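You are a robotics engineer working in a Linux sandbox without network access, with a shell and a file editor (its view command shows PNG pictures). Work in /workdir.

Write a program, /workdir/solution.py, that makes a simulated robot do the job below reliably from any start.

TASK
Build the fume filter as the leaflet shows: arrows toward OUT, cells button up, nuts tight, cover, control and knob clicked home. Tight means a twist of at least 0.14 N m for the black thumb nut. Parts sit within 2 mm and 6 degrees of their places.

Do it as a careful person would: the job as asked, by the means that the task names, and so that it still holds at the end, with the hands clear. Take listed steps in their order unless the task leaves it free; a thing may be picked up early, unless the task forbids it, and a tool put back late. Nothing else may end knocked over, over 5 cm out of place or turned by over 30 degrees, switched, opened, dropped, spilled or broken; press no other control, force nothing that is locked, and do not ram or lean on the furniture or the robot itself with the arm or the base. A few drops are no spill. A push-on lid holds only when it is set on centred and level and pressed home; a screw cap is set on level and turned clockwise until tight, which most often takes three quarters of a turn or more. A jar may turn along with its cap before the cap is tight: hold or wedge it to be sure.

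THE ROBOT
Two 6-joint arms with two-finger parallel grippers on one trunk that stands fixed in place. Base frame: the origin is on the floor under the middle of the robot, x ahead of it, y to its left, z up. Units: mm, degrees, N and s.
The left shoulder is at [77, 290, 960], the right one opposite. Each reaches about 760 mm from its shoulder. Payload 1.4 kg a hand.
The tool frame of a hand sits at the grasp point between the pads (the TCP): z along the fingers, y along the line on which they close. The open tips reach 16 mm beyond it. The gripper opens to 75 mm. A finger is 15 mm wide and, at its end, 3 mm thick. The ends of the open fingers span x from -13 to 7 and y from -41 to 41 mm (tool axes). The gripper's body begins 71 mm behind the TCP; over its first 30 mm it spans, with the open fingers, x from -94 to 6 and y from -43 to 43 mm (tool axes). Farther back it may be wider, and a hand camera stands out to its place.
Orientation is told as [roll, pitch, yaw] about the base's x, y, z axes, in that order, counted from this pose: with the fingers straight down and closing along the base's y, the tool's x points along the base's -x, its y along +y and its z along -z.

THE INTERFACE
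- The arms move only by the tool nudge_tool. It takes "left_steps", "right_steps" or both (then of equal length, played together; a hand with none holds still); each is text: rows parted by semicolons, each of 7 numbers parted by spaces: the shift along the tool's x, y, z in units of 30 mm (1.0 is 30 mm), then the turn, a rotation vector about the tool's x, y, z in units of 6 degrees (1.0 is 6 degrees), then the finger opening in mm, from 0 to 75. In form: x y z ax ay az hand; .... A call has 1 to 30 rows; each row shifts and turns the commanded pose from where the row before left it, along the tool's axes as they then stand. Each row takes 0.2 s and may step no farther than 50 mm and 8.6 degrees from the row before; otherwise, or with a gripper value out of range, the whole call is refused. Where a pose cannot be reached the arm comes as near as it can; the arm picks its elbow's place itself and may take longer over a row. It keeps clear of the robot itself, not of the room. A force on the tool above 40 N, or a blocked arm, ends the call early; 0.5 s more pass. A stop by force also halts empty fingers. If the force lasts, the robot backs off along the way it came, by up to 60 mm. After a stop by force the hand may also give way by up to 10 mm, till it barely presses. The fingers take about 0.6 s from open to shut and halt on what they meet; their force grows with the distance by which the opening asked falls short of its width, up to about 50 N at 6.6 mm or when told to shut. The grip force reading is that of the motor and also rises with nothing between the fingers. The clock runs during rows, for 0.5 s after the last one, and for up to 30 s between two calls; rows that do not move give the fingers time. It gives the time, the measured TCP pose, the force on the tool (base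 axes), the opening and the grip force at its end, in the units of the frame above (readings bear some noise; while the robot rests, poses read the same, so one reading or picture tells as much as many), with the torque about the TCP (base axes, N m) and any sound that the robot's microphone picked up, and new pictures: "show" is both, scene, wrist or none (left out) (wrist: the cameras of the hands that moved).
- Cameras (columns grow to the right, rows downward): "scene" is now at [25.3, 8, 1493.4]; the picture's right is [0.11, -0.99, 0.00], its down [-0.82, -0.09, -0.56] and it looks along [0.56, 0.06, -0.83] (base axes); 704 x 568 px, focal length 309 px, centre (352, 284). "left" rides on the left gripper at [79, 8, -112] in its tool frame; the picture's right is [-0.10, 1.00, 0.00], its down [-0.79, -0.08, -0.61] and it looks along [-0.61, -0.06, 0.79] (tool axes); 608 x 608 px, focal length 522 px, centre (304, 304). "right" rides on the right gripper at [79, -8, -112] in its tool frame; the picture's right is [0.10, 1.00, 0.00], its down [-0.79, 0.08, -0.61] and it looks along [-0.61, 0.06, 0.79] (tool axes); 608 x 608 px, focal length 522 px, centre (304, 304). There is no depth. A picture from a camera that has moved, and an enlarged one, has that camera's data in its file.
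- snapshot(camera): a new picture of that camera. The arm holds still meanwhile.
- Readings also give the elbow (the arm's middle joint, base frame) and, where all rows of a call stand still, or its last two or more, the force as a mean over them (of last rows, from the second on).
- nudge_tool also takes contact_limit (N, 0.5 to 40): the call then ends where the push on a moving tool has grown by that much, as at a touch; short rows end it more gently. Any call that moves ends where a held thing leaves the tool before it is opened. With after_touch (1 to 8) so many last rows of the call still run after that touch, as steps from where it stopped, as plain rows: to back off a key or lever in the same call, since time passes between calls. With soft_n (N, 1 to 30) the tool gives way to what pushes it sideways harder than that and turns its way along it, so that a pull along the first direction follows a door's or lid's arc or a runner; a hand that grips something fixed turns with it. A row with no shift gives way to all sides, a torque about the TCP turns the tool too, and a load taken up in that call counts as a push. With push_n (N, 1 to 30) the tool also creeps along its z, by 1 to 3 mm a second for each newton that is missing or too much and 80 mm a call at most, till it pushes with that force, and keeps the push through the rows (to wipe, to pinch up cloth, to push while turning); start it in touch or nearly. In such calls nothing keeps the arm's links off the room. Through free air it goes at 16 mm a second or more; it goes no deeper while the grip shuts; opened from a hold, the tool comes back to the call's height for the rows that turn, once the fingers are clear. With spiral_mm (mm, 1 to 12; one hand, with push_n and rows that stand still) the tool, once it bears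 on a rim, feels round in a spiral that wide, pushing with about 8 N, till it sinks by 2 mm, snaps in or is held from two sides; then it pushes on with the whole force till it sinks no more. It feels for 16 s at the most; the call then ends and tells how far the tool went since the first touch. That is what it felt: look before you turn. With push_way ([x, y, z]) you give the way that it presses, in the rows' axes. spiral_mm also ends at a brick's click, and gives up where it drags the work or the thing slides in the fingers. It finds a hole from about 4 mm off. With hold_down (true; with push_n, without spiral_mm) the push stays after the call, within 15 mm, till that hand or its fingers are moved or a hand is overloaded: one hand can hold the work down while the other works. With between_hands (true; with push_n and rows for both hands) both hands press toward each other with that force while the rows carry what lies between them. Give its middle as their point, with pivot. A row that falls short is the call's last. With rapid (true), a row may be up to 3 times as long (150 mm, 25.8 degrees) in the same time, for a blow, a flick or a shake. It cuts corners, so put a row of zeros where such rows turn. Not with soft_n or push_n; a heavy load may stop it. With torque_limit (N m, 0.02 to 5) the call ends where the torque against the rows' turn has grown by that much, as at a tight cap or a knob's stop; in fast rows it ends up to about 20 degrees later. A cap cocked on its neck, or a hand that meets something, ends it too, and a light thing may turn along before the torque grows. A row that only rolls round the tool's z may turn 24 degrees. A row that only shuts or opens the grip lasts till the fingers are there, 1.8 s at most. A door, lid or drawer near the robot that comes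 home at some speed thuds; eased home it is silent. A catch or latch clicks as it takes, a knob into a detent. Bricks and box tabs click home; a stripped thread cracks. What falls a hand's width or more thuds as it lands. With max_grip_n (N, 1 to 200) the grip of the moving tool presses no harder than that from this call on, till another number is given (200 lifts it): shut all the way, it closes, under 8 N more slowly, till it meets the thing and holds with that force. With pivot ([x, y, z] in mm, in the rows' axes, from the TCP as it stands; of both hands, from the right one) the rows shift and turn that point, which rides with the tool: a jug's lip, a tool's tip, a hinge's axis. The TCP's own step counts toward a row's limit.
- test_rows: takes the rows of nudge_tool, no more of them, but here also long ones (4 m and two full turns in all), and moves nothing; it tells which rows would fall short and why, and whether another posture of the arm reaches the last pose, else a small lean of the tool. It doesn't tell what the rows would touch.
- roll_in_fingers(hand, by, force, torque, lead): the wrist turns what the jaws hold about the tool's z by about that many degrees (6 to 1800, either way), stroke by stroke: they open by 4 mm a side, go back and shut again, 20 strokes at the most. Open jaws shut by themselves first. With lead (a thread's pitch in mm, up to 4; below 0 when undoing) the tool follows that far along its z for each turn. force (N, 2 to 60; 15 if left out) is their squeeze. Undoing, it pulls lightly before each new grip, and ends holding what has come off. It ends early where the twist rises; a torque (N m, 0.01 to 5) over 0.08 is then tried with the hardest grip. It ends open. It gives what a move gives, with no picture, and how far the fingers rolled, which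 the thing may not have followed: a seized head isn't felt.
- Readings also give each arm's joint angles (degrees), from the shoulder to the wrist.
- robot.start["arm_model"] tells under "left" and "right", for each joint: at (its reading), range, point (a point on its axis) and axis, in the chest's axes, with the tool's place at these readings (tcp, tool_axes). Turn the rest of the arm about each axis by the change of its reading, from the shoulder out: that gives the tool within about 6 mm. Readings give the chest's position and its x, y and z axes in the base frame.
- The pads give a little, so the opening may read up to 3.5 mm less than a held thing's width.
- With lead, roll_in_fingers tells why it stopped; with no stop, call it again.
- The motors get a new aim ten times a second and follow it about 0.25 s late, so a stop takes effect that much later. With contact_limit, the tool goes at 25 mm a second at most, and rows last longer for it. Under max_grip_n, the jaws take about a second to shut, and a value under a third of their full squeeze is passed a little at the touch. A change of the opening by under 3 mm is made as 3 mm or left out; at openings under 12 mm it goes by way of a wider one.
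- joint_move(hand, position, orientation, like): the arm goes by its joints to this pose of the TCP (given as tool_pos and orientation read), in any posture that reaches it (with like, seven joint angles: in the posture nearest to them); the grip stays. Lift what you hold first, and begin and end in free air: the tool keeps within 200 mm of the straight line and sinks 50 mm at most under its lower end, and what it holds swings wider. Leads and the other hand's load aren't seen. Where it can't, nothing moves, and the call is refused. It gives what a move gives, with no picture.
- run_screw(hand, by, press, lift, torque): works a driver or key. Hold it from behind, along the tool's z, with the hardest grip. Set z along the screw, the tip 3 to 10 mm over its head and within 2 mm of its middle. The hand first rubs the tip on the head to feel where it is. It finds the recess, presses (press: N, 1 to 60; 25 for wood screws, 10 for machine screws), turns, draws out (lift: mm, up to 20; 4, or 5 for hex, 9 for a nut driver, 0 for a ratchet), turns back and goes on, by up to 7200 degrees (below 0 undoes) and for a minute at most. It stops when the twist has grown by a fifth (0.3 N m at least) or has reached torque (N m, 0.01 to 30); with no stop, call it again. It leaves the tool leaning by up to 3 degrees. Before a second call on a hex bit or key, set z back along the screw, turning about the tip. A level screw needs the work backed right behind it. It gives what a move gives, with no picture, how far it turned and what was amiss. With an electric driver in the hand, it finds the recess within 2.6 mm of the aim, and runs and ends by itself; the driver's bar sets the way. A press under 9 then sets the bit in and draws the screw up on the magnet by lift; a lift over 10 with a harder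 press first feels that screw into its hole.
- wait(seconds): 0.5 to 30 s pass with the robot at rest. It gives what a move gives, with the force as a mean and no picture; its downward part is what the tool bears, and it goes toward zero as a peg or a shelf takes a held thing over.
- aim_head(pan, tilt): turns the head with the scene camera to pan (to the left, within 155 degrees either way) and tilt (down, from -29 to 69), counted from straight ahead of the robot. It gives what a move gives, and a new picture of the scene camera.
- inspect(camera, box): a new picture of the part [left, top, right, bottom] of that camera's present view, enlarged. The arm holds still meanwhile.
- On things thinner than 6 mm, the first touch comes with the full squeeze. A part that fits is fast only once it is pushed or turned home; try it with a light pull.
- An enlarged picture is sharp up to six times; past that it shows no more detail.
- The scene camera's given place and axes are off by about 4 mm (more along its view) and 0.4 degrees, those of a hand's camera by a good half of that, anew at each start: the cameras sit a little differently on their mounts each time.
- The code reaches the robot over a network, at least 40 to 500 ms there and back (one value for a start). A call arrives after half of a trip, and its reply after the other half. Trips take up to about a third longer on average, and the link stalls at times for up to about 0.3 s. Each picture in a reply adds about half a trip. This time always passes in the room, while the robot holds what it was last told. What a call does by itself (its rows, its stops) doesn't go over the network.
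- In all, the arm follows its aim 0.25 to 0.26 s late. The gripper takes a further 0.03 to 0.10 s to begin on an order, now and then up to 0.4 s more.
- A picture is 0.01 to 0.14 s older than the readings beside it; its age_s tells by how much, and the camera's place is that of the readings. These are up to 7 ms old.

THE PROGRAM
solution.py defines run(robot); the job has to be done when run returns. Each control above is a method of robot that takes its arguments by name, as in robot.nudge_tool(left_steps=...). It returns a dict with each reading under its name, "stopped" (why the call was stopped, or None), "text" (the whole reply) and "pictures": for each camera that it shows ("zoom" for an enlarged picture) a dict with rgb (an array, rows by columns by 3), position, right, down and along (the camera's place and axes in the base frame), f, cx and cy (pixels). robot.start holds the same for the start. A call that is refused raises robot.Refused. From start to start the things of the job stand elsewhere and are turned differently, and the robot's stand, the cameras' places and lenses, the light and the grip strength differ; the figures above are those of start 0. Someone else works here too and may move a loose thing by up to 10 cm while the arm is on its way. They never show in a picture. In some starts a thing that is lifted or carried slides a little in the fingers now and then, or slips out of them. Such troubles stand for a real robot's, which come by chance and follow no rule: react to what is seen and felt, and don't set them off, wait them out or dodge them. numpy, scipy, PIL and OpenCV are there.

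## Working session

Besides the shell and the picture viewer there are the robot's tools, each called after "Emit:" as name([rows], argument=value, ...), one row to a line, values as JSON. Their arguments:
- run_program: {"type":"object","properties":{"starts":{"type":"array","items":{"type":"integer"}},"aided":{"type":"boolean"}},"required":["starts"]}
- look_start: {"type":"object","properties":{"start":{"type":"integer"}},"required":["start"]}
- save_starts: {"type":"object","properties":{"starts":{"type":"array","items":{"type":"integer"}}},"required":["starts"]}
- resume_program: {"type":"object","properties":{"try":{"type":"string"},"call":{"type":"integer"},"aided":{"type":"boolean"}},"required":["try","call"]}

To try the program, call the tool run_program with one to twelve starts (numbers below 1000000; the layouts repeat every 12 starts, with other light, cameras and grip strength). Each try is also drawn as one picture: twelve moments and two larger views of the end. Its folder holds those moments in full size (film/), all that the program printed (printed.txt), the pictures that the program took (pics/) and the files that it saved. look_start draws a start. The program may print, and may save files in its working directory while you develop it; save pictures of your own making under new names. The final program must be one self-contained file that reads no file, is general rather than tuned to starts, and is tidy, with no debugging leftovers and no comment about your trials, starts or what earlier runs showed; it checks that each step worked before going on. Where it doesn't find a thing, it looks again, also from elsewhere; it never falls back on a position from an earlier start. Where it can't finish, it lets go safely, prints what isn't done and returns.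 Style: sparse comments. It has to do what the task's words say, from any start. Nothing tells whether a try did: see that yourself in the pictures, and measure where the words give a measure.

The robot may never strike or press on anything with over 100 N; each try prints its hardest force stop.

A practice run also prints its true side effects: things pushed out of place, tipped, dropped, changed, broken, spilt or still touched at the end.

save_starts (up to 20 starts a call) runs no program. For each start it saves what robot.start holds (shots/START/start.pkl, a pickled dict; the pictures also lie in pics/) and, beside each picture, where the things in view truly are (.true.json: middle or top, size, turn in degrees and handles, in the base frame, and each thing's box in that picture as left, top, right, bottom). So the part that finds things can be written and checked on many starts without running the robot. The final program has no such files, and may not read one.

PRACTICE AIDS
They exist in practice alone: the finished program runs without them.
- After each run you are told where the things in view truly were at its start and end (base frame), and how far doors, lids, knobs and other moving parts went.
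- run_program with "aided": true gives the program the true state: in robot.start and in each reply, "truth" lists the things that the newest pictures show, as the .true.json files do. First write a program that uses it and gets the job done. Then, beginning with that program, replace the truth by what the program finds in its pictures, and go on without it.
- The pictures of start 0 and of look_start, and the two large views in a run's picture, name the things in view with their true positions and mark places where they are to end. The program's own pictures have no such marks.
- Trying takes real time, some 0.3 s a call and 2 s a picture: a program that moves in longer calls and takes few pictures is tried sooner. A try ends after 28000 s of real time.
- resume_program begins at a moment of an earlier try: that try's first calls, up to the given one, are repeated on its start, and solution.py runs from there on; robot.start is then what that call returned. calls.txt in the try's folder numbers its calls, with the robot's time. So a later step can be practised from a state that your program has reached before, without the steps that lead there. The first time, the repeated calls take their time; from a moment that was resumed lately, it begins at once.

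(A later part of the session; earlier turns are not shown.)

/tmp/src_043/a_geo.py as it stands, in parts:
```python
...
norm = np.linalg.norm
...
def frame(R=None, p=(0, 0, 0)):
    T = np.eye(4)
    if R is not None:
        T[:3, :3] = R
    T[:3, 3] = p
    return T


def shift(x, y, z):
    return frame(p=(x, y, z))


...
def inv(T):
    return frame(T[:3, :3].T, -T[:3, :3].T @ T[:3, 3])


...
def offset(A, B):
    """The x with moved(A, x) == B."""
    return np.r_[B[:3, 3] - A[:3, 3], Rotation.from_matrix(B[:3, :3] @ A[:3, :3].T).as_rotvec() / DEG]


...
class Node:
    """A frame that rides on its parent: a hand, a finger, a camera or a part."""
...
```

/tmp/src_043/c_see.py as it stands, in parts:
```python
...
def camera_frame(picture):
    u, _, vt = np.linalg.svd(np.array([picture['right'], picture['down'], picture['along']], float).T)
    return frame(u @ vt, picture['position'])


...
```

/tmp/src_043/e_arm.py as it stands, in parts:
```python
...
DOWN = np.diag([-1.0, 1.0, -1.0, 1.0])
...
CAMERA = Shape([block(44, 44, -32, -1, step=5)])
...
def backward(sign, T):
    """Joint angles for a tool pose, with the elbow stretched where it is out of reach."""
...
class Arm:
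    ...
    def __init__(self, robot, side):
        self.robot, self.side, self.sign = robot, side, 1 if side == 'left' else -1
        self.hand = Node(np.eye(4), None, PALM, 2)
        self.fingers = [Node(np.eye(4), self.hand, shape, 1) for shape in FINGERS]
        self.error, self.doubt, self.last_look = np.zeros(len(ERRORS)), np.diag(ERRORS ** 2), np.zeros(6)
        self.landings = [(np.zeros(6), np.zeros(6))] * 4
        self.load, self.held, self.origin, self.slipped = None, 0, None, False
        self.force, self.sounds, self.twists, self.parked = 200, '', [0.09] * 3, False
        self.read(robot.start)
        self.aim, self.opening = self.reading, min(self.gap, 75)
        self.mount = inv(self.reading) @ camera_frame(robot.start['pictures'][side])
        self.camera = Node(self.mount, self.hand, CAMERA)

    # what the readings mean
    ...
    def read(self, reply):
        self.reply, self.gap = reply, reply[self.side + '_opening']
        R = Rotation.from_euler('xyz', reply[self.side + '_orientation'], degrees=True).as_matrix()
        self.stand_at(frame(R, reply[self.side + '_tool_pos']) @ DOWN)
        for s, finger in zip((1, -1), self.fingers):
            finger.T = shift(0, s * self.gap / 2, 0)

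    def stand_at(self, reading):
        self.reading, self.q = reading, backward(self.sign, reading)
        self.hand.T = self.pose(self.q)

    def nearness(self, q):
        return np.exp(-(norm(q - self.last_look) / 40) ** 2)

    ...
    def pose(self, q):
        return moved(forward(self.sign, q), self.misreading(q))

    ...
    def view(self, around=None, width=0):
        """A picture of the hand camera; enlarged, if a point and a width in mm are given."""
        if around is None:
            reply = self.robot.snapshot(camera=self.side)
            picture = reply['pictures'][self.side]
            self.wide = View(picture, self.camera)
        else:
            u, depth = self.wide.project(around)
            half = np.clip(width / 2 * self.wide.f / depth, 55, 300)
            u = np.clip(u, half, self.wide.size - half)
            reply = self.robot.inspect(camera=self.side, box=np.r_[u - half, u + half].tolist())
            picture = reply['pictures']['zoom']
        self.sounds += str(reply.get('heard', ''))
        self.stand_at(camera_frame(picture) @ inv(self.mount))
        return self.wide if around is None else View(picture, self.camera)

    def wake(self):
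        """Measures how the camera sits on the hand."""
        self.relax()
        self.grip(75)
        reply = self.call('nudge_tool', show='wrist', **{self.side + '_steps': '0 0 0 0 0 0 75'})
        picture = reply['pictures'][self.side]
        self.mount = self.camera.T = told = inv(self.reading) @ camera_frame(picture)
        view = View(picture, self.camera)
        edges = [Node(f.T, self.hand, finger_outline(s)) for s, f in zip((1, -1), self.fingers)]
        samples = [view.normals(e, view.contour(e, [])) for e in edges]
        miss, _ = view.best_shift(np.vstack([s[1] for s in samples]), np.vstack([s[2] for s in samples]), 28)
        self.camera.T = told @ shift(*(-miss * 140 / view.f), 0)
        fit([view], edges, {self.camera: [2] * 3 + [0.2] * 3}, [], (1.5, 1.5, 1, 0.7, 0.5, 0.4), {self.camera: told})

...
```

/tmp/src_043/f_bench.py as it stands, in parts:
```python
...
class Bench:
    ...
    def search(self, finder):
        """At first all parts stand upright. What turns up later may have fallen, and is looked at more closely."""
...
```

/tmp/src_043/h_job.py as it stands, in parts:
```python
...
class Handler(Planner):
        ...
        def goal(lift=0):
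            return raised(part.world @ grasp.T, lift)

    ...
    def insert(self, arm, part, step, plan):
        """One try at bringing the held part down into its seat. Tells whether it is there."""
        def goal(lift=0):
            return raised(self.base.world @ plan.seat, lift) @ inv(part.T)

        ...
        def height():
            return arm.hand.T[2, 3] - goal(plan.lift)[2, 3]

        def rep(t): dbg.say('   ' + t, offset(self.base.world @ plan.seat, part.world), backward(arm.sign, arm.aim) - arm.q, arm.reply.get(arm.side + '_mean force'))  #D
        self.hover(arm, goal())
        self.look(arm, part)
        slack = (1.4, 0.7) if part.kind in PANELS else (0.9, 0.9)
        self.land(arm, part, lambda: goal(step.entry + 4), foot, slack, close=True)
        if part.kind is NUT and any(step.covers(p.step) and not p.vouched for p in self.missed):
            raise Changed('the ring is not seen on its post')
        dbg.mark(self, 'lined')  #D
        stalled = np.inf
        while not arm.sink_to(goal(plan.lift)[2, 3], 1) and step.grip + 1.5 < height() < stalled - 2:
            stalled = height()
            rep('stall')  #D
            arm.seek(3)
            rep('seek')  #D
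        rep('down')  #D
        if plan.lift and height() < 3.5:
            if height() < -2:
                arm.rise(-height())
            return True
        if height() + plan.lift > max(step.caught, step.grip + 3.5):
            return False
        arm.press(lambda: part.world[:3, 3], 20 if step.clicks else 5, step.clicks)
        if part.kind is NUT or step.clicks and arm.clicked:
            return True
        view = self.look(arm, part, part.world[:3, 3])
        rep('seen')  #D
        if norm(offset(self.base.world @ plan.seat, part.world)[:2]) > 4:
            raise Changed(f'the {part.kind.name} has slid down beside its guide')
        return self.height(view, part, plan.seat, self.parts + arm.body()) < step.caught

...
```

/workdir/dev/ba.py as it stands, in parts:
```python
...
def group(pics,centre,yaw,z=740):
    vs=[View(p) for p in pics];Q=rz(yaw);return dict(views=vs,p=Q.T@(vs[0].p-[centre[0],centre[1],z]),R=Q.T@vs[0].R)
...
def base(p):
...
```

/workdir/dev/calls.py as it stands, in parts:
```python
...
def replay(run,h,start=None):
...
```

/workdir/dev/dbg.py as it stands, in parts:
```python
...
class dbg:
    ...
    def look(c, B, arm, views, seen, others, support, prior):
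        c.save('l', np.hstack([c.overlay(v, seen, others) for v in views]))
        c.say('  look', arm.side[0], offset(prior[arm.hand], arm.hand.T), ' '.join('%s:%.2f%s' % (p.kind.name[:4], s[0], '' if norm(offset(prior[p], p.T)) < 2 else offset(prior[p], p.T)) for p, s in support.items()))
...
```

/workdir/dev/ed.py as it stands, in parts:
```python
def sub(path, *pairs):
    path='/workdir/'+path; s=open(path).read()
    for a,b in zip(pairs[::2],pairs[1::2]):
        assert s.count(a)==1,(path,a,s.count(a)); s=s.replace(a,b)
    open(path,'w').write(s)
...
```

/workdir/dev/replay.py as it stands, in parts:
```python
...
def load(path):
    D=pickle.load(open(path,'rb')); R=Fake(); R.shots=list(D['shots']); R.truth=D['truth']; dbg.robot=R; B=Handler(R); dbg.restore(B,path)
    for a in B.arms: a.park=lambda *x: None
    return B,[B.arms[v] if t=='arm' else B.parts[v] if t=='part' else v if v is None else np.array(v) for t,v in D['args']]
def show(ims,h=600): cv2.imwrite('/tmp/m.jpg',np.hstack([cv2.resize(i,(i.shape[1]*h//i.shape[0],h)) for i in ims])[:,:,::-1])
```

```bash
cd /workdir && awk '$1>=658 && $1<=724' runs/045_start137/log.txt | cut -c1-170 | grep -v "^.*  look.*zzz" | head -60
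```

```text
 660  1062   look r [-0.3 -0.3  1.2  0.3  0.1  0. ] base:0.94 knob:0.79 damp:0.93 spee:0.72 thum:0.82 thum:0.87
 662  1068   settle [-1.5  1.4  0.1] 0.83 [ 0.2 -0.   0.1  0.2 -0.1  0. ] [ 6. 38. 99. 44. 89. 13.]
 663  1068   look r [-0.7 -0.3  0.4  0.2  0.  -0. ] knob:0.89 damp:0.90 spee:0.74 thum:0.89
 663  1068  landed [-2.7  1.1  0.6  0.3  0.3  0.3] 0.94
 665  1071  take speed control [-1.1  0.4  0.4  0.3  0.1  0.3]
 667  1074  gap 29.10 30.00 25.90
 672  1086   look r [ 0.9 -1.1  0.9 -0.1  0.5 -0. ] base:0.48[-1.3  1.6 -0.  -0.  -0.   0.4] cell:0.77 plea:0.70 dust:0.60 carb:0.60 carb:0.55 spee:0.74 fan:0.45 gril:0.5
 674  1092   settle [-1.2 -0.8 -0.9] 1.59 [-0.1 -0.1  0.3 -0.2 -0.2 -0.1] [ 45.  38. 101.  42.  89. -93.]
 678  1101   settle [-1.4 -0.3 -0.9] 1.58 [ 0.2  0.1  0.1 -0.   0.1  0.3] [ 45.  38. 101.  42.  89. -93.]
 682  1110   settle [-1.7 -1.1 -2.2] 2.26 [ 0.   0.2  0.2 -0.  -0.1  0. ] [ 45.  38. 101.  42.  89. -93.]
 686  1119   settle [ 0.2  0.1 -0.2] 0.29 [ 0.   0.1 -0.  -0.   0.1 -0. ] [ 45.  38. 101.  42.  89. -93.]
 687  1119   look r [-0.5  0.3 -0.2 -0.3  0.1  0. ] base:0.64 cell:0.59 plea:0.74 carb:0.80 carb:0.78 spee:0.53 fan:0.59 gril:0.70
 688  1119   look r [-0.   0.  -0.1 -0.1  0.   0. ] spee:0.60
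 688  1119  landed [-0.2  2.2 -0.7 -0.8 -0.4  0.4] 2.01
 692  1129   settle [-0.2  0.6  0.9] 0.73 [ 0.  -0.1 -0.1  0.2 -0.1 -0.1] [ 45.  38. 101.  42.  88. -93.]
 693  1129   look r [-0.   0.  -0.1 -0.   0.  -0. ] base:0.57 cell:0.81 plea:0.78 carb:0.81 carb:0.78 spee:0.60 fan:0.64 gril:0.68
 694  1129   look r [ 0. -0.  0. -0.  0.  0.] spee:0.65
 694  1129  landed [ 0.7  1.6  0.5  0.1 -0.2  0.3] 1.97
 698  1138   settle [ 0.5  0.5 -0.1] 0.80 [-0.1  0.  -0.  -0.1 -0.2 -0.4] [ 44.  38. 101.  42.  88. -94.]
 699  1138   look r [ 0.   0.   0.1  0.  -0.   0. ] base:0.59 cell:0.80 plea:0.77 carb:0.83 carb:0.79 spee:0.67 fan:0.66 gril:0.73
 700  1138   look r [-0. -0.  0.  0.  0.  0.] spee:0.70
 700  1138  landed [ 2.   1.2  0.2  0.1 -0.4  0.1] 2.84
 704  1148   settle [ 0.7  0.4 -0.7] 0.92 [-0.   0.1 -0.  -0.2 -0.  -0. ] [ 44.  38. 100.  42.  88. -94.]
 705  1148   look r [ 0.  -0.  -0.1  0.  -0.   0. ] base:0.57 cell:0.78 plea:0.79 carb:0.82 carb:0.78 spee:0.60 fan:0.60 gril:0.75
 706  1148   look r [ 0. -0. -0.  0. -0.  0.] spee:0.70
 706  1148  landed [ 2.5  1.3 -0.2  0.1 -0.2 -0.2] 3.27
 710  1158   settle [ 1.4  0.7 -0. ] 1.71 [-0.1  0.3 -0.6  0.4 -0.  -0.2] [ 44.  38. 100.  43.  88. -94.]
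 714  1167   settle [0.9 0.7 0.1] 1.28 [-0.   0.2 -0.3  0.2 -0.  -0.1] [ 44.  38. 100.  42.  88. -94.]
 718  1176   settle [0.7 0.7 0.8] 1.11 [-0.   0.1 -0.4  0.3 -0.   0.1] [ 44.  38. 100.  43.  88. -94.]
 719  1176   look r [ 0.  -0.   0.2  0.   0.  -0. ] base:0.57 cell:0.82 plea:0.81 carb:0.83 carb:0.76 spee:0.61 fan:0.60 gril:0.71
 720  1176   look r [-0. -0.  0. -0.  0.  0.] spee:0.68
 720  1176  landed [ 2.   1.1  1.4 -0.  -0.2 -0.1] 2.64
 722  1180 CHANGED the hand does not come to its place
```

```bash
cd /workdir && cat > /tmp/t1.py <<'E'
import pickle, numpy as np
np.set_printoptions(precision=2,suppress=True,linewidth=200)
c=pickle.load(open('runs/045_start137/calls.pkl','rb'))
for i in range(694,721):
    n,kw,r=c[i]
    print(i+1,n,round(r['time_s'],1),r.get('right_tool_pos'),r.get('right_orientation'),r.get('right_opening'),r.get('right_joint angles'))
E
python /tmp/t1.py; cat dev/replay.py | head -40
```

```text
695 nudge_tool 1132.3 [365.8, -51.6, 870.1] [-0.3, -1.8, 138.2] 29.1 [44.7, 29.3, 0.0, 92.6, 57.9, 88.1, -93.5]
696 joint_move 1133.2 [365.8, -51.8, 869.7] [-0.2, -1.8, 138.1] 29.1 [44.7, 29.3, 0.0, 92.6, 57.9, 88.2, -93.5]
697 nudge_tool 1137.2 [365.8, -53.1, 782.9] [0.1, -2.2, 138.0] 29.1 [44.4, 37.9, 0.0, 100.5, 41.8, 87.8, -93.6]
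698 wait 1138.4 [365.7, -53.2, 782.8] [0.1, -2.2, 138.0] 29.1 [44.4, 37.9, 0.0, 100.6, 41.8, 87.8, -93.6]
# exec this; B,args=load('runs/x/k_0108.pkl'); B.look(*args)
import sys,pickle,json,time,glob; sys.path.insert(0,'/workdir/dev')
for f in sorted(glob.glob('/workdir/src/*.py')): exec(open(f).read())
exec(open('/workdir/dev/dbg.py').read())
START=pickle.load(open('/workdir/shots/0/start.pkl','rb'))
class Fake:
    start=START; n=0; last={'time_s':0}; truth=None
    def nxt(s,**k): return {'pictures':{c:{**p,'rgb':cv2.imdecode(p['rgb'],1)} for c,p in s.shots.pop(0).items()}}
    snapshot=inspect=aim_head=nxt
dbg.f=sys.stdout; OUT=[]; dbg.save=classmethod(lambda c,n,im: OUT.append(im))
def load(path):
    D=pickle.load(open(path,'rb')); R=Fake(); R.shots=list(D['shots']); R.truth=D['truth']; dbg.robot=R; B=Handler(R); dbg.restore(B,path)
    for a in B.arms: a.park=lambda *x: None
    return B,[B.arms[v] if t=='arm' else B.parts[v] if t=='part' else v if v is None else np.array(v) for t,v in D['args']]
def show(ims,h=600): cv2.imwrite('/tmp/m.jpg',np.hstack([cv2.resize(i,(i.shape[1]*h//i.shape[0],h)) for i in ims])[:,:,::-1])Traceback (most recent call last):
  File "/tmp/t1.py", line 6, in <module>
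    print(i+1,n,round(r['time_s'],1),r.get('right_tool_pos'),r.get('right_orientation'),r.get('right_opening'),r.get('right_joint angles'))
                      ~^^^^^^^^^^
KeyError: 'time_s'
```

```bash
cd /workdir && cat > /tmp/t2.py <<'E'
import glob,re,numpy as np
rows=[]
for f in sorted(glob.glob('runs/04[0-5]_start*/log.txt')+glob.glob('runs/03[6-9]_start*/log.txt')):
    L=open(f).read().split('\n'); cur=None
    for i,l in enumerate(L):
        if ' fetch ' in l: cur=' '.join(l.split()[3:5]).split('[')[0][:14]
        if '   stall ' in l or ('   down ' in l):
            v=[float(x) for x in re.search(r'\[([^\]]*)\]',l).group(1).split()]
            if np.hypot(v[0],v[1])>3.0:
                nxt=[x for x in L[i+1:i+25] if 'SEAT' in x or 'CHANGED' in x or 'lined' in x][:1]
                print(f[5:-8],l.split()[0],l.split()[2],cur,'%.1f z %.1f'%(np.hypot(v[0],v[1]),v[2]),'->',re.sub(r'\s+',' ',re.sub(r'SEAT [a-z ]*\[[^]]*\]','S',nxt[0][11:]))[:95] if nxt else '')
E
python /tmp/t2.py | head -70; cat runs/04[0-5]_start*/log.txt runs/03[6-9]_start*/log.txt | grep -c "   down "
```

```text
036_start5 320 down pleated filter 4.5 z 13.1 -> S [-0. -0.1 12.7 0. -0. -0.4] true [-23.2 6.8 44. ] yaw 0.00 tilt 10 [755.0, 813.0] real 406
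036_start6 760 down hood  4.0 z 4.0 -> S [-0.4 0. 2.2 0. 0.6 -0.4] true [-0.5 10.6 50. ] yaw 0.00 tilt 0 [767.0, 814.0] real 944
037_start10 480 down grille  5.2 z -0.2 -> S [-0.1 -0. 0.4 -0.4 -0.3 0.1] true [59.8 9.2 31. ] yaw 0.00 tilt 0 [746.0, 796.0] real 586
039_start72 539 stall hood  4.5 z 21.3 -> MARK lined
039_start72 542 down hood  5.8 z 22.0 -> MARK lined
040_start87 756 stall hood  3.8 z 25.8 -> MARK lined
040_start87 759 stall hood  8.1 z 23.4 -> MARK lined
040_start87 762 down hood  10.3 z 23.2 -> MARK lined
040_start87 788 stall hood  6.4 z 22.9 -> MARK lined
040_start87 791 down hood  8.8 z 23.0 -> MARK lined
040_start87 807 stall hood  6.6 z 23.9 -> CHANGED the hood does not go in
040_start87 810 down hood  8.4 z 23.7 -> CHANGED the hood does not go in
040_start88 229 down grille  3.3 z -0.3 -> S [-0.1 -0. 0.2 -0. 0.1 -0.4] true [59.6 11.7 31. ] yaw 0.00 tilt 0 [746.0, 796.0] real 327
040_start88 620 down hood  4.4 z 22.0 -> MARK lined
040_start88 631 stall hood  3.3 z 21.4 -> MARK lined
040_start88 634 down hood  4.5 z 22.2 -> MARK lined
041_start106 730 down hood  4.2 z 23.6 -> MARK lined
042_start116 664 stall hood  3.3 z 20.5 -> MARK lined
042_start116 667 down hood  4.5 z 21.2 -> MARK lined
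043_start120 1165 stall damper ring 3.2 z 10.2 -> S [-1.5 5.3 7.8 -4.8 1.6 -0.1] true [ -1.3 -24. 70. ] yaw 175.00 tilt 90 [798.0, 821.0] real 15
043_start120 1167 down damper ring 7.5 z -2.1 -> S [-1.5 5.3 7.8 -4.8 1.6 -0.1] true [ -1.3 -24. 70. ] yaw 175.00 tilt 90 [798.0, 821.0] real 15
043_start124 911 stall hood  3.1 z 21.3 -> MARK lined
043_start124 914 down hood  4.1 z 22.4 -> MARK lined
043_start124 944 stall hood  4.3 z 20.6 -> MARK lined
043_start124 947 down hood  5.1 z 21.5 -> MARK lined
043_start127 664 down fan  5.9 z 6.8 -> S [-0.1 -0. 0.1 -0.3 -0.1 -0.2] true [40.3 10.6 31. ] yaw 0.00 tilt 0 [746.0, 796.0] real 736
043_start130 551 stall dust filter 6.7 z 19.1 -> MARK lined
043_start130 555 down dust filter 8.4 z 18.1 -> MARK lined
043_start130 580 down dust filter 6.6 z 19.9 -> MARK lined
045_start143 555 stall fan  11.7 z 20.0 -> S [-0.1 -0.1 17.8 -0.2 -0.4 0. ] true [39.6 8.5 40. ] yaw 2.00 tilt 55 [745.0, 815.0] real 749
045_start143 557 down fan  13.7 z 17.0 -> S [-0.1 -0.1 17.8 -0.2 -0.4 0. ] true [39.6 8.5 40. ] yaw 2.00 tilt 55 [745.0, 815.0] real 749
045_start143 669 down fan  4.5 z 5.9 -> S [-0. -0. 0.8 -0.7 -0.4 0.3] true [40.3 10.6 31. ] yaw 1.00 tilt 90 [746.0, 796.0] real 877
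709
```

```bash
cd /workdir && cat > /tmp/t3.py <<'E'
exec(open('/workdir/dev/replay.py').read())
np.set_printoptions(precision=2,suppress=True)
for n in (693,699,705,719):
    B,a=load('runs/045_start137/k_%04d.pkl'%n)
    arm=a[0]; part=a[1]
    h0,l0,b0,q0=arm.hand.T,part.T,B.base.T,arm.q
    print('local',arm.error[-6:], 'near',arm.nearness(arm.q))
    B.look(*a)
    print(n,'hand',offset(h0,arm.hand.T),'load',offset(l0,part.T),'base',offset(b0,B.base.T),'q',arm.q-q0)
show(OUT[-2:])
E
python /tmp/t3.py | cut -c1-220
```

```text
Traceback (most recent call last):
  File "/tmp/t3.py", line 4, in <module>
    B,a=load('runs/045_start137/k_%04d.pkl'%n)
        ~~~~^^^^^^^^^^^^^^^^^^^^^^^^^^^^^^^^^^
  File "<string>", line 12, in load
  File "<string>", line 13, in __init__
AttributeError: 'Fake' object has no attribute 'Refused'
```

```bash
cd /workdir && cat src/b_parts.py | sed -n '60,136p'
```

```text
class Kind:
    """axes: about which of x, y, z it may be turned half round and stay the same."""

    def __init__(self, name, shape, colour, axes='', is_round=False, squeeze=20, bite=11, handle=None, badge=None):
        self.name, self.shape, self.colour, self.is_round = name, shape, colour, is_round
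        self.squeeze, self.bite, self.badge = squeeze, bite, badge
        self.twins = [np.eye(4)] + [turn('xyz'.index(a), 180) for a in axes]
        self.size = shape.high - shape.low
        self.handle = np.array(handle or (shape.mid, self.size / 2), float)


BASE = Kind('base', base_shape(), 'grey', '', False, 50, 16, ((0, CHANNEL - POST, 42), (6, 6, 14.6)))
GRILLE = Kind('grille', panel_shape(10), 'slate', 'z', badge=BARS)
DUST = Kind('dust filter', panel_shape(12), 'green', 'z')
PLEATED = Kind('pleated filter', panel_shape(24), 'blue', badge=ARROWS[24])
CARBON = Kind('carbon cartridge', panel_shape(15), 'orange', 'z')
FAN = Kind('fan', panel_shape(20, 1.8), 'black', bite=9, badge=ARROWS[20])
CELL = Kind('cell', Shape([drum(9, -17, 17, top=0.6, foot=0.6)], [outline(circle(7.6, 17, n=24))]),
            'purple', '', True, 25, 13, badge=BUTTON)
COVER = Kind('cell cover', Shape([block(53, 27, -12, 12, top=1, r=1.6)]), 'yellow', 'z', squeeze=30)
CONTROL = Kind('speed control', Shape([block(30, 24, -10, 10, top=0.8, foot=0.5, r=0.8),
                                       drum(5, 9, 11, n=16), drum(3, 10, 20, top=1, n=12)]),
               'navy', 'z', squeeze=30, bite=9, handle=((0, 0, 0), (15, 12, 10)))
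HOOD = Kind('hood', hood_shape(), 'teal', 'z', squeeze=45, handle=((0, 0, 16.5), (30, 7, 7)))
RING = Kind('damper ring', Shape([drum(9, -4, 4, top=0.5, foot=0.5)]), 'red', 'x', True, 12, 6)
NUT = Kind('thumb nut', Shape([drum(11, -6.5, 6.5, top=0.4, foot=0.4)], [outline(circle(4.2, 6.5, n=16))]),
           'black', 'x', True, bite=9)
KNOB = Kind('knob', Shape([drum(10.1, -7, 7, top=1.1, foot=0.3)]), 'orange', '', True, 30, 9, badge=BORE)
PLINTH, APRON = Shape([block(150, 126, 0, 80, r=6, step=4)]), Shape([block(210, 186, 0, 80, step=8)])
PANELS = (GRILLE, DUST, PLEATED, CARBON, FAN)


class Step:
    """Heights over the seat. entry: where the part meets its guide. caught: from where it is not lifted again.
    grip: from where it has to be pressed. drop: from where it may be let go. slack: up to where it looks home."""

    def __init__(self, kind, place, entry, grip=0, drop=0, lean=22, clicks=False, caught=None, slack=3):
        self.kind, self.seat, self.entry, self.caught = kind, shift(*place), entry, caught or entry - 2.7
        self.grip, self.drop, self.lean, self.clicks, self.slack = grip, drop, lean, clicks, slack

    def covers(self, other):
        point = other.seat[:3, 3] - self.seat[:3, 3]
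        return point[2] < 0 and self.kind.shape.hides(point + 200 * UP, point[None], 0)[0]


STEPS = [Step(kind, (SLOTS[slot], CHANNEL, FLOOR + 25), 20, drop=14, lean=32)
         for kind, slot in ((GRILLE, 0), (GRILLE, 6), (DUST, 1), (PLEATED, 2), (CARBON, 3), (CARBON, 4), (FAN, 5))]
STEPS += [Step(CELL, (HOLDER[0] + x, HOLDER[1], FLOOR + 17), 15) for x in (13, -13)]
STEPS += [Step(COVER, (*HOLDER, 33), 19, 2, clicks=True),
          Step(CONTROL, (*SOCKET, FLOOR + 10), 6.2, 1.5, clicks=True),
          Step(HOOD, (0, CHANNEL, 50.1), 29.5, lean=38, caught=18, slack=4.5)]
STEPS += [Step(RING, (0, CHANNEL + y, 65), 19) for y in (POST, -POST)]
STEPS += [Step(NUT, (0, CHANNEL + y, 80.6), 5.9, lean=5, slack=4.5) for y in (POST, -POST)]
STEPS += [Step(KNOB, (*SOCKET, 34), 9, 4, clicks=True)]


class Part(Node):
    def __init__(self, kind, T):
        super().__init__(T, None, kind.shape)
        self.kind, self.step, self.seat, self.vouched, self.merit = kind, None, None, False, 0
        self.tight, self.twists = kind is not NUT, []
        self.votes = [(0.0, A) for A in kind.badge.turns] if kind.badge else []


def resting(kind, R, x, y, table):
    """The pose of a part that lies on the table, turned by R."""
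    T = frame(R[:3, :3], (x, y, table))
    return T if kind is BASE else raised(T, table - apply(T, kind.shape.corners)[:, 2].min())


def settled(kind, T, table):
    """Where a part comes to rest that is let go with its lowest edge on the table."""
    edge = kind.shape.corners[apply(T, kind.shape.corners)[:, 2].argmin()]
    x, y, _ = T[:3, 3] + apply(T, edge) - apply(levelled(T), edge)
    return resting(kind, levelled(T), x, y, table)
```

```bash
cd /workdir && sed -i "s/    start=START; n=0; last/    Refused=KeyError; start=START; n=0; last/" dev/replay.py && python /tmp/t3.py | cut -c1-220
```

```text
local [-0.01 -0.07  0.31 -0.2   0.16  0.01] near 0.9986456348139011
 693     0   look r [-0.02  0.01 -0.1  -0.02  0.03 -0.  ] base:0.56 cell:0.80 plea:0.78 carb:0.80 carb:0.77 spee:0.60 fan:0.63 gril:0.68
 693     0   look r [ 0.05 -0.02  0.01 -0.    0.02  0.01] spee:0.64
693 hand [ 1.3   0.8  -0.12  0.09  0.05 -0.01] load [-0.28  0.03  0.33  0.13  0.27 -0.08] base [ 0.08 -0.04  0.    0.   -0.01 -0.07] q [-0.08  0.21 -0.39  0.11 -0.08 -0.06]
local [ 0.   -0.06  0.24 -0.2   0.19  0.01] near 0.9998864025478141
 699     0   look r [ 0.    0.    0.15  0.01 -0.02  0.  ] base:0.58 cell:0.80 plea:0.77 carb:0.82 carb:0.79 spee:0.66 fan:0.65 gril:0.73
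 699     0   look r [-0.01 -0.04  0.03  0.    0.01  0.02] spee:0.70
699 hand [ 1.48  0.75  0.08  0.01 -0.02 -0.01] load [ 0.22 -0.03 -0.18  0.21  0.35  0.13] base [ 0.06 -0.1  -0.01 -0.   -0.01  0.06] q [-0.06  0.31 -0.52  0.21  0.01 -0.04]
local [ 0.   -0.07  0.39 -0.18  0.19  0.03] near 0.999925061477605
 705     0   look r [ 0.01 -0.01 -0.13  0.02 -0.01  0.  ] base:0.57 cell:0.77 plea:0.78 carb:0.81 carb:0.77 spee:0.60 fan:0.60 gril:0.74
 705     0   look r [-0.   -0.01 -0.03  0.01 -0.    0.  ] spee:0.69
705 hand [ 1.39  1.1   0.23  0.01 -0.03  0.04] load [ 0.26 -0.09 -0.29  0.01  0.09  0.1 ] base [-0.21  0.14  0.01 -0.01  0.01  0.08] q [-0.02  0.26 -0.58  0.32  0.02 -0.05]
local [ 0.01 -0.08  0.24 -0.16  0.17  0.03] near 0.9998580036347036
 719     0   look r [ 0.01 -0.01  0.18 -0.    0.   -0.  ] base:0.56 cell:0.81 plea:0.81 carb:0.82 carb:0.76 spee:0.62 fan:0.59 gril:0.70
 719     0   look r [-0.01 -0.02  0.03 -0.01  0.02  0.01] spee:0.67
719 hand [ 1.16  0.67  0.35  0.04 -0.07  0.  ] load [ 0.17 -0.03 -0.25  0.08  0.21 -0.  ] base [-0.03  0.18 -0.01  0.01 -0.01 -0.02] q [-0.03  0.15 -0.3   0.06  0.03 -0.03]
```

```bash
cd /workdir && cat > /tmp/t4.py <<'E'
exec(open('/workdir/dev/replay.py').read())
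np.set_printoptions(precision=2,suppress=True)
run=sys.argv[1]
c=pickle.load(open(run+'/calls.pkl','rb'))
for f in sorted(glob.glob(run+'/k_*.pkl')):
    n=int(f[-8:-4])
    if not int(sys.argv[2])<=n<=int(sys.argv[3]): continue
    D=pickle.load(open(f,'rb')); k=[v for t,v in D['args'] if t=='arm'][0]
    A=D['S']['arms'][k][0]
    out=[]
    for s in D['shots']:
        p=list(s.values())[0]
        T=camera_frame(p)@inv(A['mount'])
        out.append(offset(A['reading'],T)[:3])
    print(n,A['side'][0],c[n-2][0][:5],A['q'].round(0),*out)
E
python /tmp/t4.py runs/045_start137 600 830 | cut -c1-160
```

```text
601 r nudge [-2. 35. 86. 57. 99. 74.] [-0.45  0.71  0.3 ]
605 r wait [-4. 41. 93. 43. 98. 71.] [0.15 0.85 0.23]
612 r nudge [40. 47. 62. 62. 87. -8.] [ 0.8  -0.21  0.35]
619 r wait [40. 52. 65. 53. 87. -8.] [ 0.66 -0.69  0.14] [ 0.54 -0.7   0.13]
629 r wait [40. 53. 65. 53. 87. -7.] [ 0.74 -0.34 -0.08] [ 0.72 -0.34 -0.09]
639 r wait [40. 52. 65. 53. 87. -7.] [0.7  0.02 0.15] [0.67 0.02 0.03]
645 r wait [40. 53. 64. 54. 87. -7.] [ 0.71 -0.35 -0.04] [ 0.69 -0.36 -0.16]
657 r nudge [40. 48. 64. 59. 87. -7.] [ 0.83 -0.22  0.05]
660 r nudge [ 5. 32. 92. 57. 89. 13.] [ 0.09  0.06 -0.04]
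663 r wait [ 6. 38. 99. 44. 89. 13.] [-0.    0.2   0.16]
672 r nudge [ 45.  30.  92.  59.  88. -93.] [ 1.49  0.94 -0.15]
687 r wait [ 45.  38. 101.  42.  89. -93.] [1.57 0.9  0.19] [1.56 0.79 0.19]
693 r wait [ 45.  38. 101.  42.  88. -93.] [1.4  0.83 0.09] [ 1.29  0.82 -0.01]
699 r wait [ 44.  38. 101.  42.  88. -94.] [1.5  0.79 0.01] [ 1.5   0.79 -0.09]
705 r wait [ 44.  38. 100.  42.  88. -94.] [1.41 1.13 0.41] [1.39 1.12 0.42]
719 r wait [ 44.  38. 100.  43.  88. -94.] [1.19 0.72 0.26] [1.18 0.7  0.16]
747 r nudge [-7. 47. 68. 66. 89.  5.] [0.12 0.18 0.31]
750 r wait [-7. 51. 76. 54. 89.  5.] [ 0.13 -0.21  0.28]
759 r nudge [ 46.  29.  94.  57.  88. -93.] [1.3  0.48 0.38]
762 r wait [ 46.  38. 102.  40.  89. -92.] [ 1.27  0.74 -0.  ] [ 1.15  0.72 -0.1 ]
772 r wait [ 45.  38. 101.  41.  88. -93.] [ 1.41  0.79 -0.13] [ 1.39  0.68 -0.22]
778 r wait [ 45.  38. 101.  41.  88. -93.] [ 1.46  0.91 -0.02] [ 1.33  0.79 -0.11]
788 r wait [ 45.  38. 101.  41.  88. -93.] [1.4  0.94 0.1 ] [ 1.39  0.93 -0.  ]
798 r wait [ 45.  39. 100.  42.  88. -93.] [1.51 0.73 0.14] [1.5  0.73 0.14]
827 r nudge [-7. 47. 69. 66. 89.  5.] [-0.15 -0.09  0.33]
830 r wait [-7. 50. 77. 53. 89.  5.] [ 0.15 -0.13  0.15]
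```

```bash
cd /workdir && cat > /tmp/t5.py <<'E'
exec(open('/workdir/dev/replay.py').read())
np.set_printoptions(precision=2,suppress=True)
for run in sorted(glob.glob('runs/045_start*')):
  c=pickle.load(open(run+'/calls.pkl','rb')); data={0:[],1:[]}
  for f in sorted(glob.glob(run+'/k_*.pkl')):
    n=int(f[-8:-4]); D=pickle.load(open(f,'rb')); k=[v for t,v in D['args'] if t=='arm'][0]
    A=D['S']['arms'][k][0]; p=list(D['shots'][0].values())[0]
    T=camera_frame(p)@inv(A['mount'])
    data[k].append((A['reading'],offset(A['reading'],T),c[n-2][0]=='wait'))
  for k,L in data.items():
    A=np.vstack([np.c_[np.eye(3),R[:3,:3]] for R,_,_ in L]); y=np.concatenate([d[:3] for _,d,_ in L]); w=np.array([x for _,_,x in L])
    x=np.linalg.solve(A.T@A+.01*np.eye(6),A.T@y); r=(y-A@x).reshape(-1,3); rot=np.array([d[3:] for _,d,_ in L])
    print(run[-8:],k,len(L),'x',x,'raw',np.sqrt((y.reshape(-1,3)**2).mean(0)),'max %.1f'%norm(y.reshape(-1,3),axis=1).max(),'res wait',r[w].std(0),'other',r[~w].std(0),'rot',np.sqrt((rot**2).mean(0)))
E
python /tmp/t5.py | cut -c1-220
```

```text
start132 0 63 x [ 0.64  0.21 -0.06  0.71  0.17  0.14] raw [0.31 0.63 0.5 ] max 1.9 res wait [0.17 0.14 0.13] other [0.16 0.17 0.22] rot [0.04 0.05 0.03]
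start132 1 101 x [-0.67 -0.48  0.26 -0.72  0.16  0.39] raw [0.76 0.35 0.2 ] max 1.8 res wait [0.16 0.16 0.19] other [0.14 0.14 0.19] rot [0.06 0.09 0.04]
start133 0 80 x [-0.04 -0.58  0.12  0.13  0.75  0.28] raw [0.49 0.21 0.34] max 1.7 res wait [0.14 0.1  0.12] other [0.34 0.24 0.36] rot [0.05 0.06 0.05]
start133 1 95 x [-0.43  0.56  0.11 -0.74 -0.89  0.05] raw [0.48 1.17 0.26] max 2.1 res wait [0.13 0.18 0.13] other [0.21 0.18 0.2 ] rot [0.06 0.04 0.05]
start137 0 79 x [-0.8  -0.24  0.17 -0.7   0.22 -0.12] raw [0.36 0.4  0.61] max 1.4 res wait [0.15 0.17 0.17] other [0.19 0.2  0.23] rot [0.05 0.06 0.05]
start137 1 127 x [ 0.53  0.62  0.03  0.47 -0.74 -0.13] raw [1.01 0.57 0.18] max 1.9 res wait [0.14 0.17 0.13] other [0.14 0.15 0.14] rot [0.05 0.04 0.05]
start139 0 69 x [ 0.69 -0.3   0.07  0.9   0.34 -0.01] raw [0.31 0.43 0.33] max 1.1 res wait [0.17 0.13 0.16] other [0.15 0.13 0.18] rot [0.04 0.04 0.06]
start139 1 107 x [-0.67  0.07  0.18 -0.73 -0.33  0.14] raw [0.54 0.67 0.27] max 1.6 res wait [0.13 0.14 0.15] other [0.18 0.2  0.2 ] rot [0.05 0.08 0.05]
start142 0 72 x [-0.27 -0.39  0.05 -0.27 -0.15  0.14] raw [0.23 0.65 0.17] max 1.2 res wait [0.15 0.14 0.18] other [0.24 0.19 0.14] rot [0.07 0.07 0.05]
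start142 1 99 x [-0.07  0.56  0.14 -0.06 -0.71  0.38] raw [0.43 0.62 0.27] max 1.7 res wait [0.18 0.13 0.12] other [0.19 0.18 0.2 ] rot [0.04 0.04 0.06]
start143 0 83 x [-0.78  0.36  0.11 -0.63 -0.38  0.38] raw [0.49 0.4  0.19] max 1.5 res wait [0.16 0.15 0.15] other [0.15 0.16 0.17] rot [0.07 0.08 0.05]
start143 1 140 x [ 0.47  0.29  0.1   0.65 -0.36 -0.01] raw [0.66 0.39 0.33] max 2.1 res wait [0.17 0.15 0.21] other [0.25 0.17 0.27] rot [0.13 0.09 0.06]
```

```bash
cd /workdir && grep -n "mount\|stand_at" src/*.py dev/x*.py dev/dbg.py; cat > /tmp/e1.py <<'E'
exec(open('/workdir/dev/ed.py').read())
sub('src/e_arm.py',
"""        self.mount = inv(self.reading) @ camera_frame(robot.start['pictures'][side])
        self.camera = Node(self.mount, self.hand, CAMERA)
""","""        self.camera = Node(inv(self.reading) @ camera_frame(robot.start['pictures'][side]), self.hand, CAMERA)
""",
"""        self.stand_at(frame(R, reply[self.side + '_tool_pos']) @ DOWN)
        for s, finger in zip((1, -1), self.fingers):
            finger.T = shift(0, s * self.gap / 2, 0)

    def stand_at(self, reading):
        self.reading, self.q = reading, backward(self.sign, reading)
        self.hand.T = self.pose(self.q)
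""","""        self.reading = frame(R, reply[self.side + '_tool_pos']) @ DOWN
        self.q = backward(self.sign, self.reading)
        self.hand.T = self.pose(self.q)
        for s, finger in zip((1, -1), self.fingers):
            finger.T = shift(0, s * self.gap / 2, 0)
""",
"""        self.stand_at(camera_frame(picture) @ inv(self.mount))
""","",
"self.mount = self.camera.T = told =","self.camera.T = told =")
sub('src/h_job.py',
"""            return arm.hand.T[2, 3] - goal(plan.lift)[2, 3]

""","""            return arm.hand.T[2, 3] - goal(plan.lift)[2, 3]

        def aside():
            return norm(offset(self.base.world @ plan.seat, part.world)[:2])

""",
"and step.grip + 1.5 < height() < stalled - 2:","and step.grip + 1.5 < height() < stalled - 2 and aside() < 6:",
"""        rep('down')  #D
""","""        rep('down')  #D
        if aside() > 7:  # it has caught on an edge and swung in the fingers
            return False
""",
"        if norm(offset(self.base.world @ plan.seat, part.world)[:2]) > 4:\n","        if aside() > 4:\n")
E
python /tmp/e1.py; grep -n "mount\|stand_at" src/*.py; awk 'length>120 && !/#D$/ {print FILENAME": "FNR}' src/*.py; python dev/build.py dev/x1.py; python /tmp/t3.py | cut -c1-200 | tail -4
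```

```text
src/e_arm.py:9:# joint zeros, tool mount, stand, sag of the joints that bear weight, and what holds only near the last look
src/e_arm.py:89:        self.mount = inv(self.reading) @ camera_frame(robot.start['pictures'][side])
src/e_arm.py:90:        self.camera = Node(self.mount, self.hand, CAMERA)
src/e_arm.py:101:        self.stand_at(frame(R, reply[self.side + '_tool_pos']) @ DOWN)
src/e_arm.py:105:    def stand_at(self, reading):
src/e_arm.py:162:        self.stand_at(camera_frame(picture) @ inv(self.mount))
src/e_arm.py:171:        self.mount = self.camera.T = told = inv(self.reading) @ camera_frame(picture)
src/e_arm.py:9:# joint zeros, tool mount, stand, sag of the joints that bear weight, and what holds only near the last look
local [ 0.01 -0.08  0.24 -0.16  0.17  0.03] near 0.9998580036347036
 719     0   look r [ 0.05  0.01  0.32  0.01 -0.03  0.  ] base:0.56 cell:0.80 plea:0.81 carb:0.82 carb:0.76 spee:0.62 fan:0.58 gril:0.71
 719     0   look r [-0.01 -0.04  0.   -0.01  0.02  0.01] spee:0.67
719 hand [ 0.05 -0.02  0.32  0.01 -0.02  0.01] load [ 0.17 -0.03 -0.25  0.08  0.21 -0.  ] base [-1.13 -0.57 -0.01  0.   -0.01 -0.01] q [0. 0. 0. 0. 0. 0.]
```

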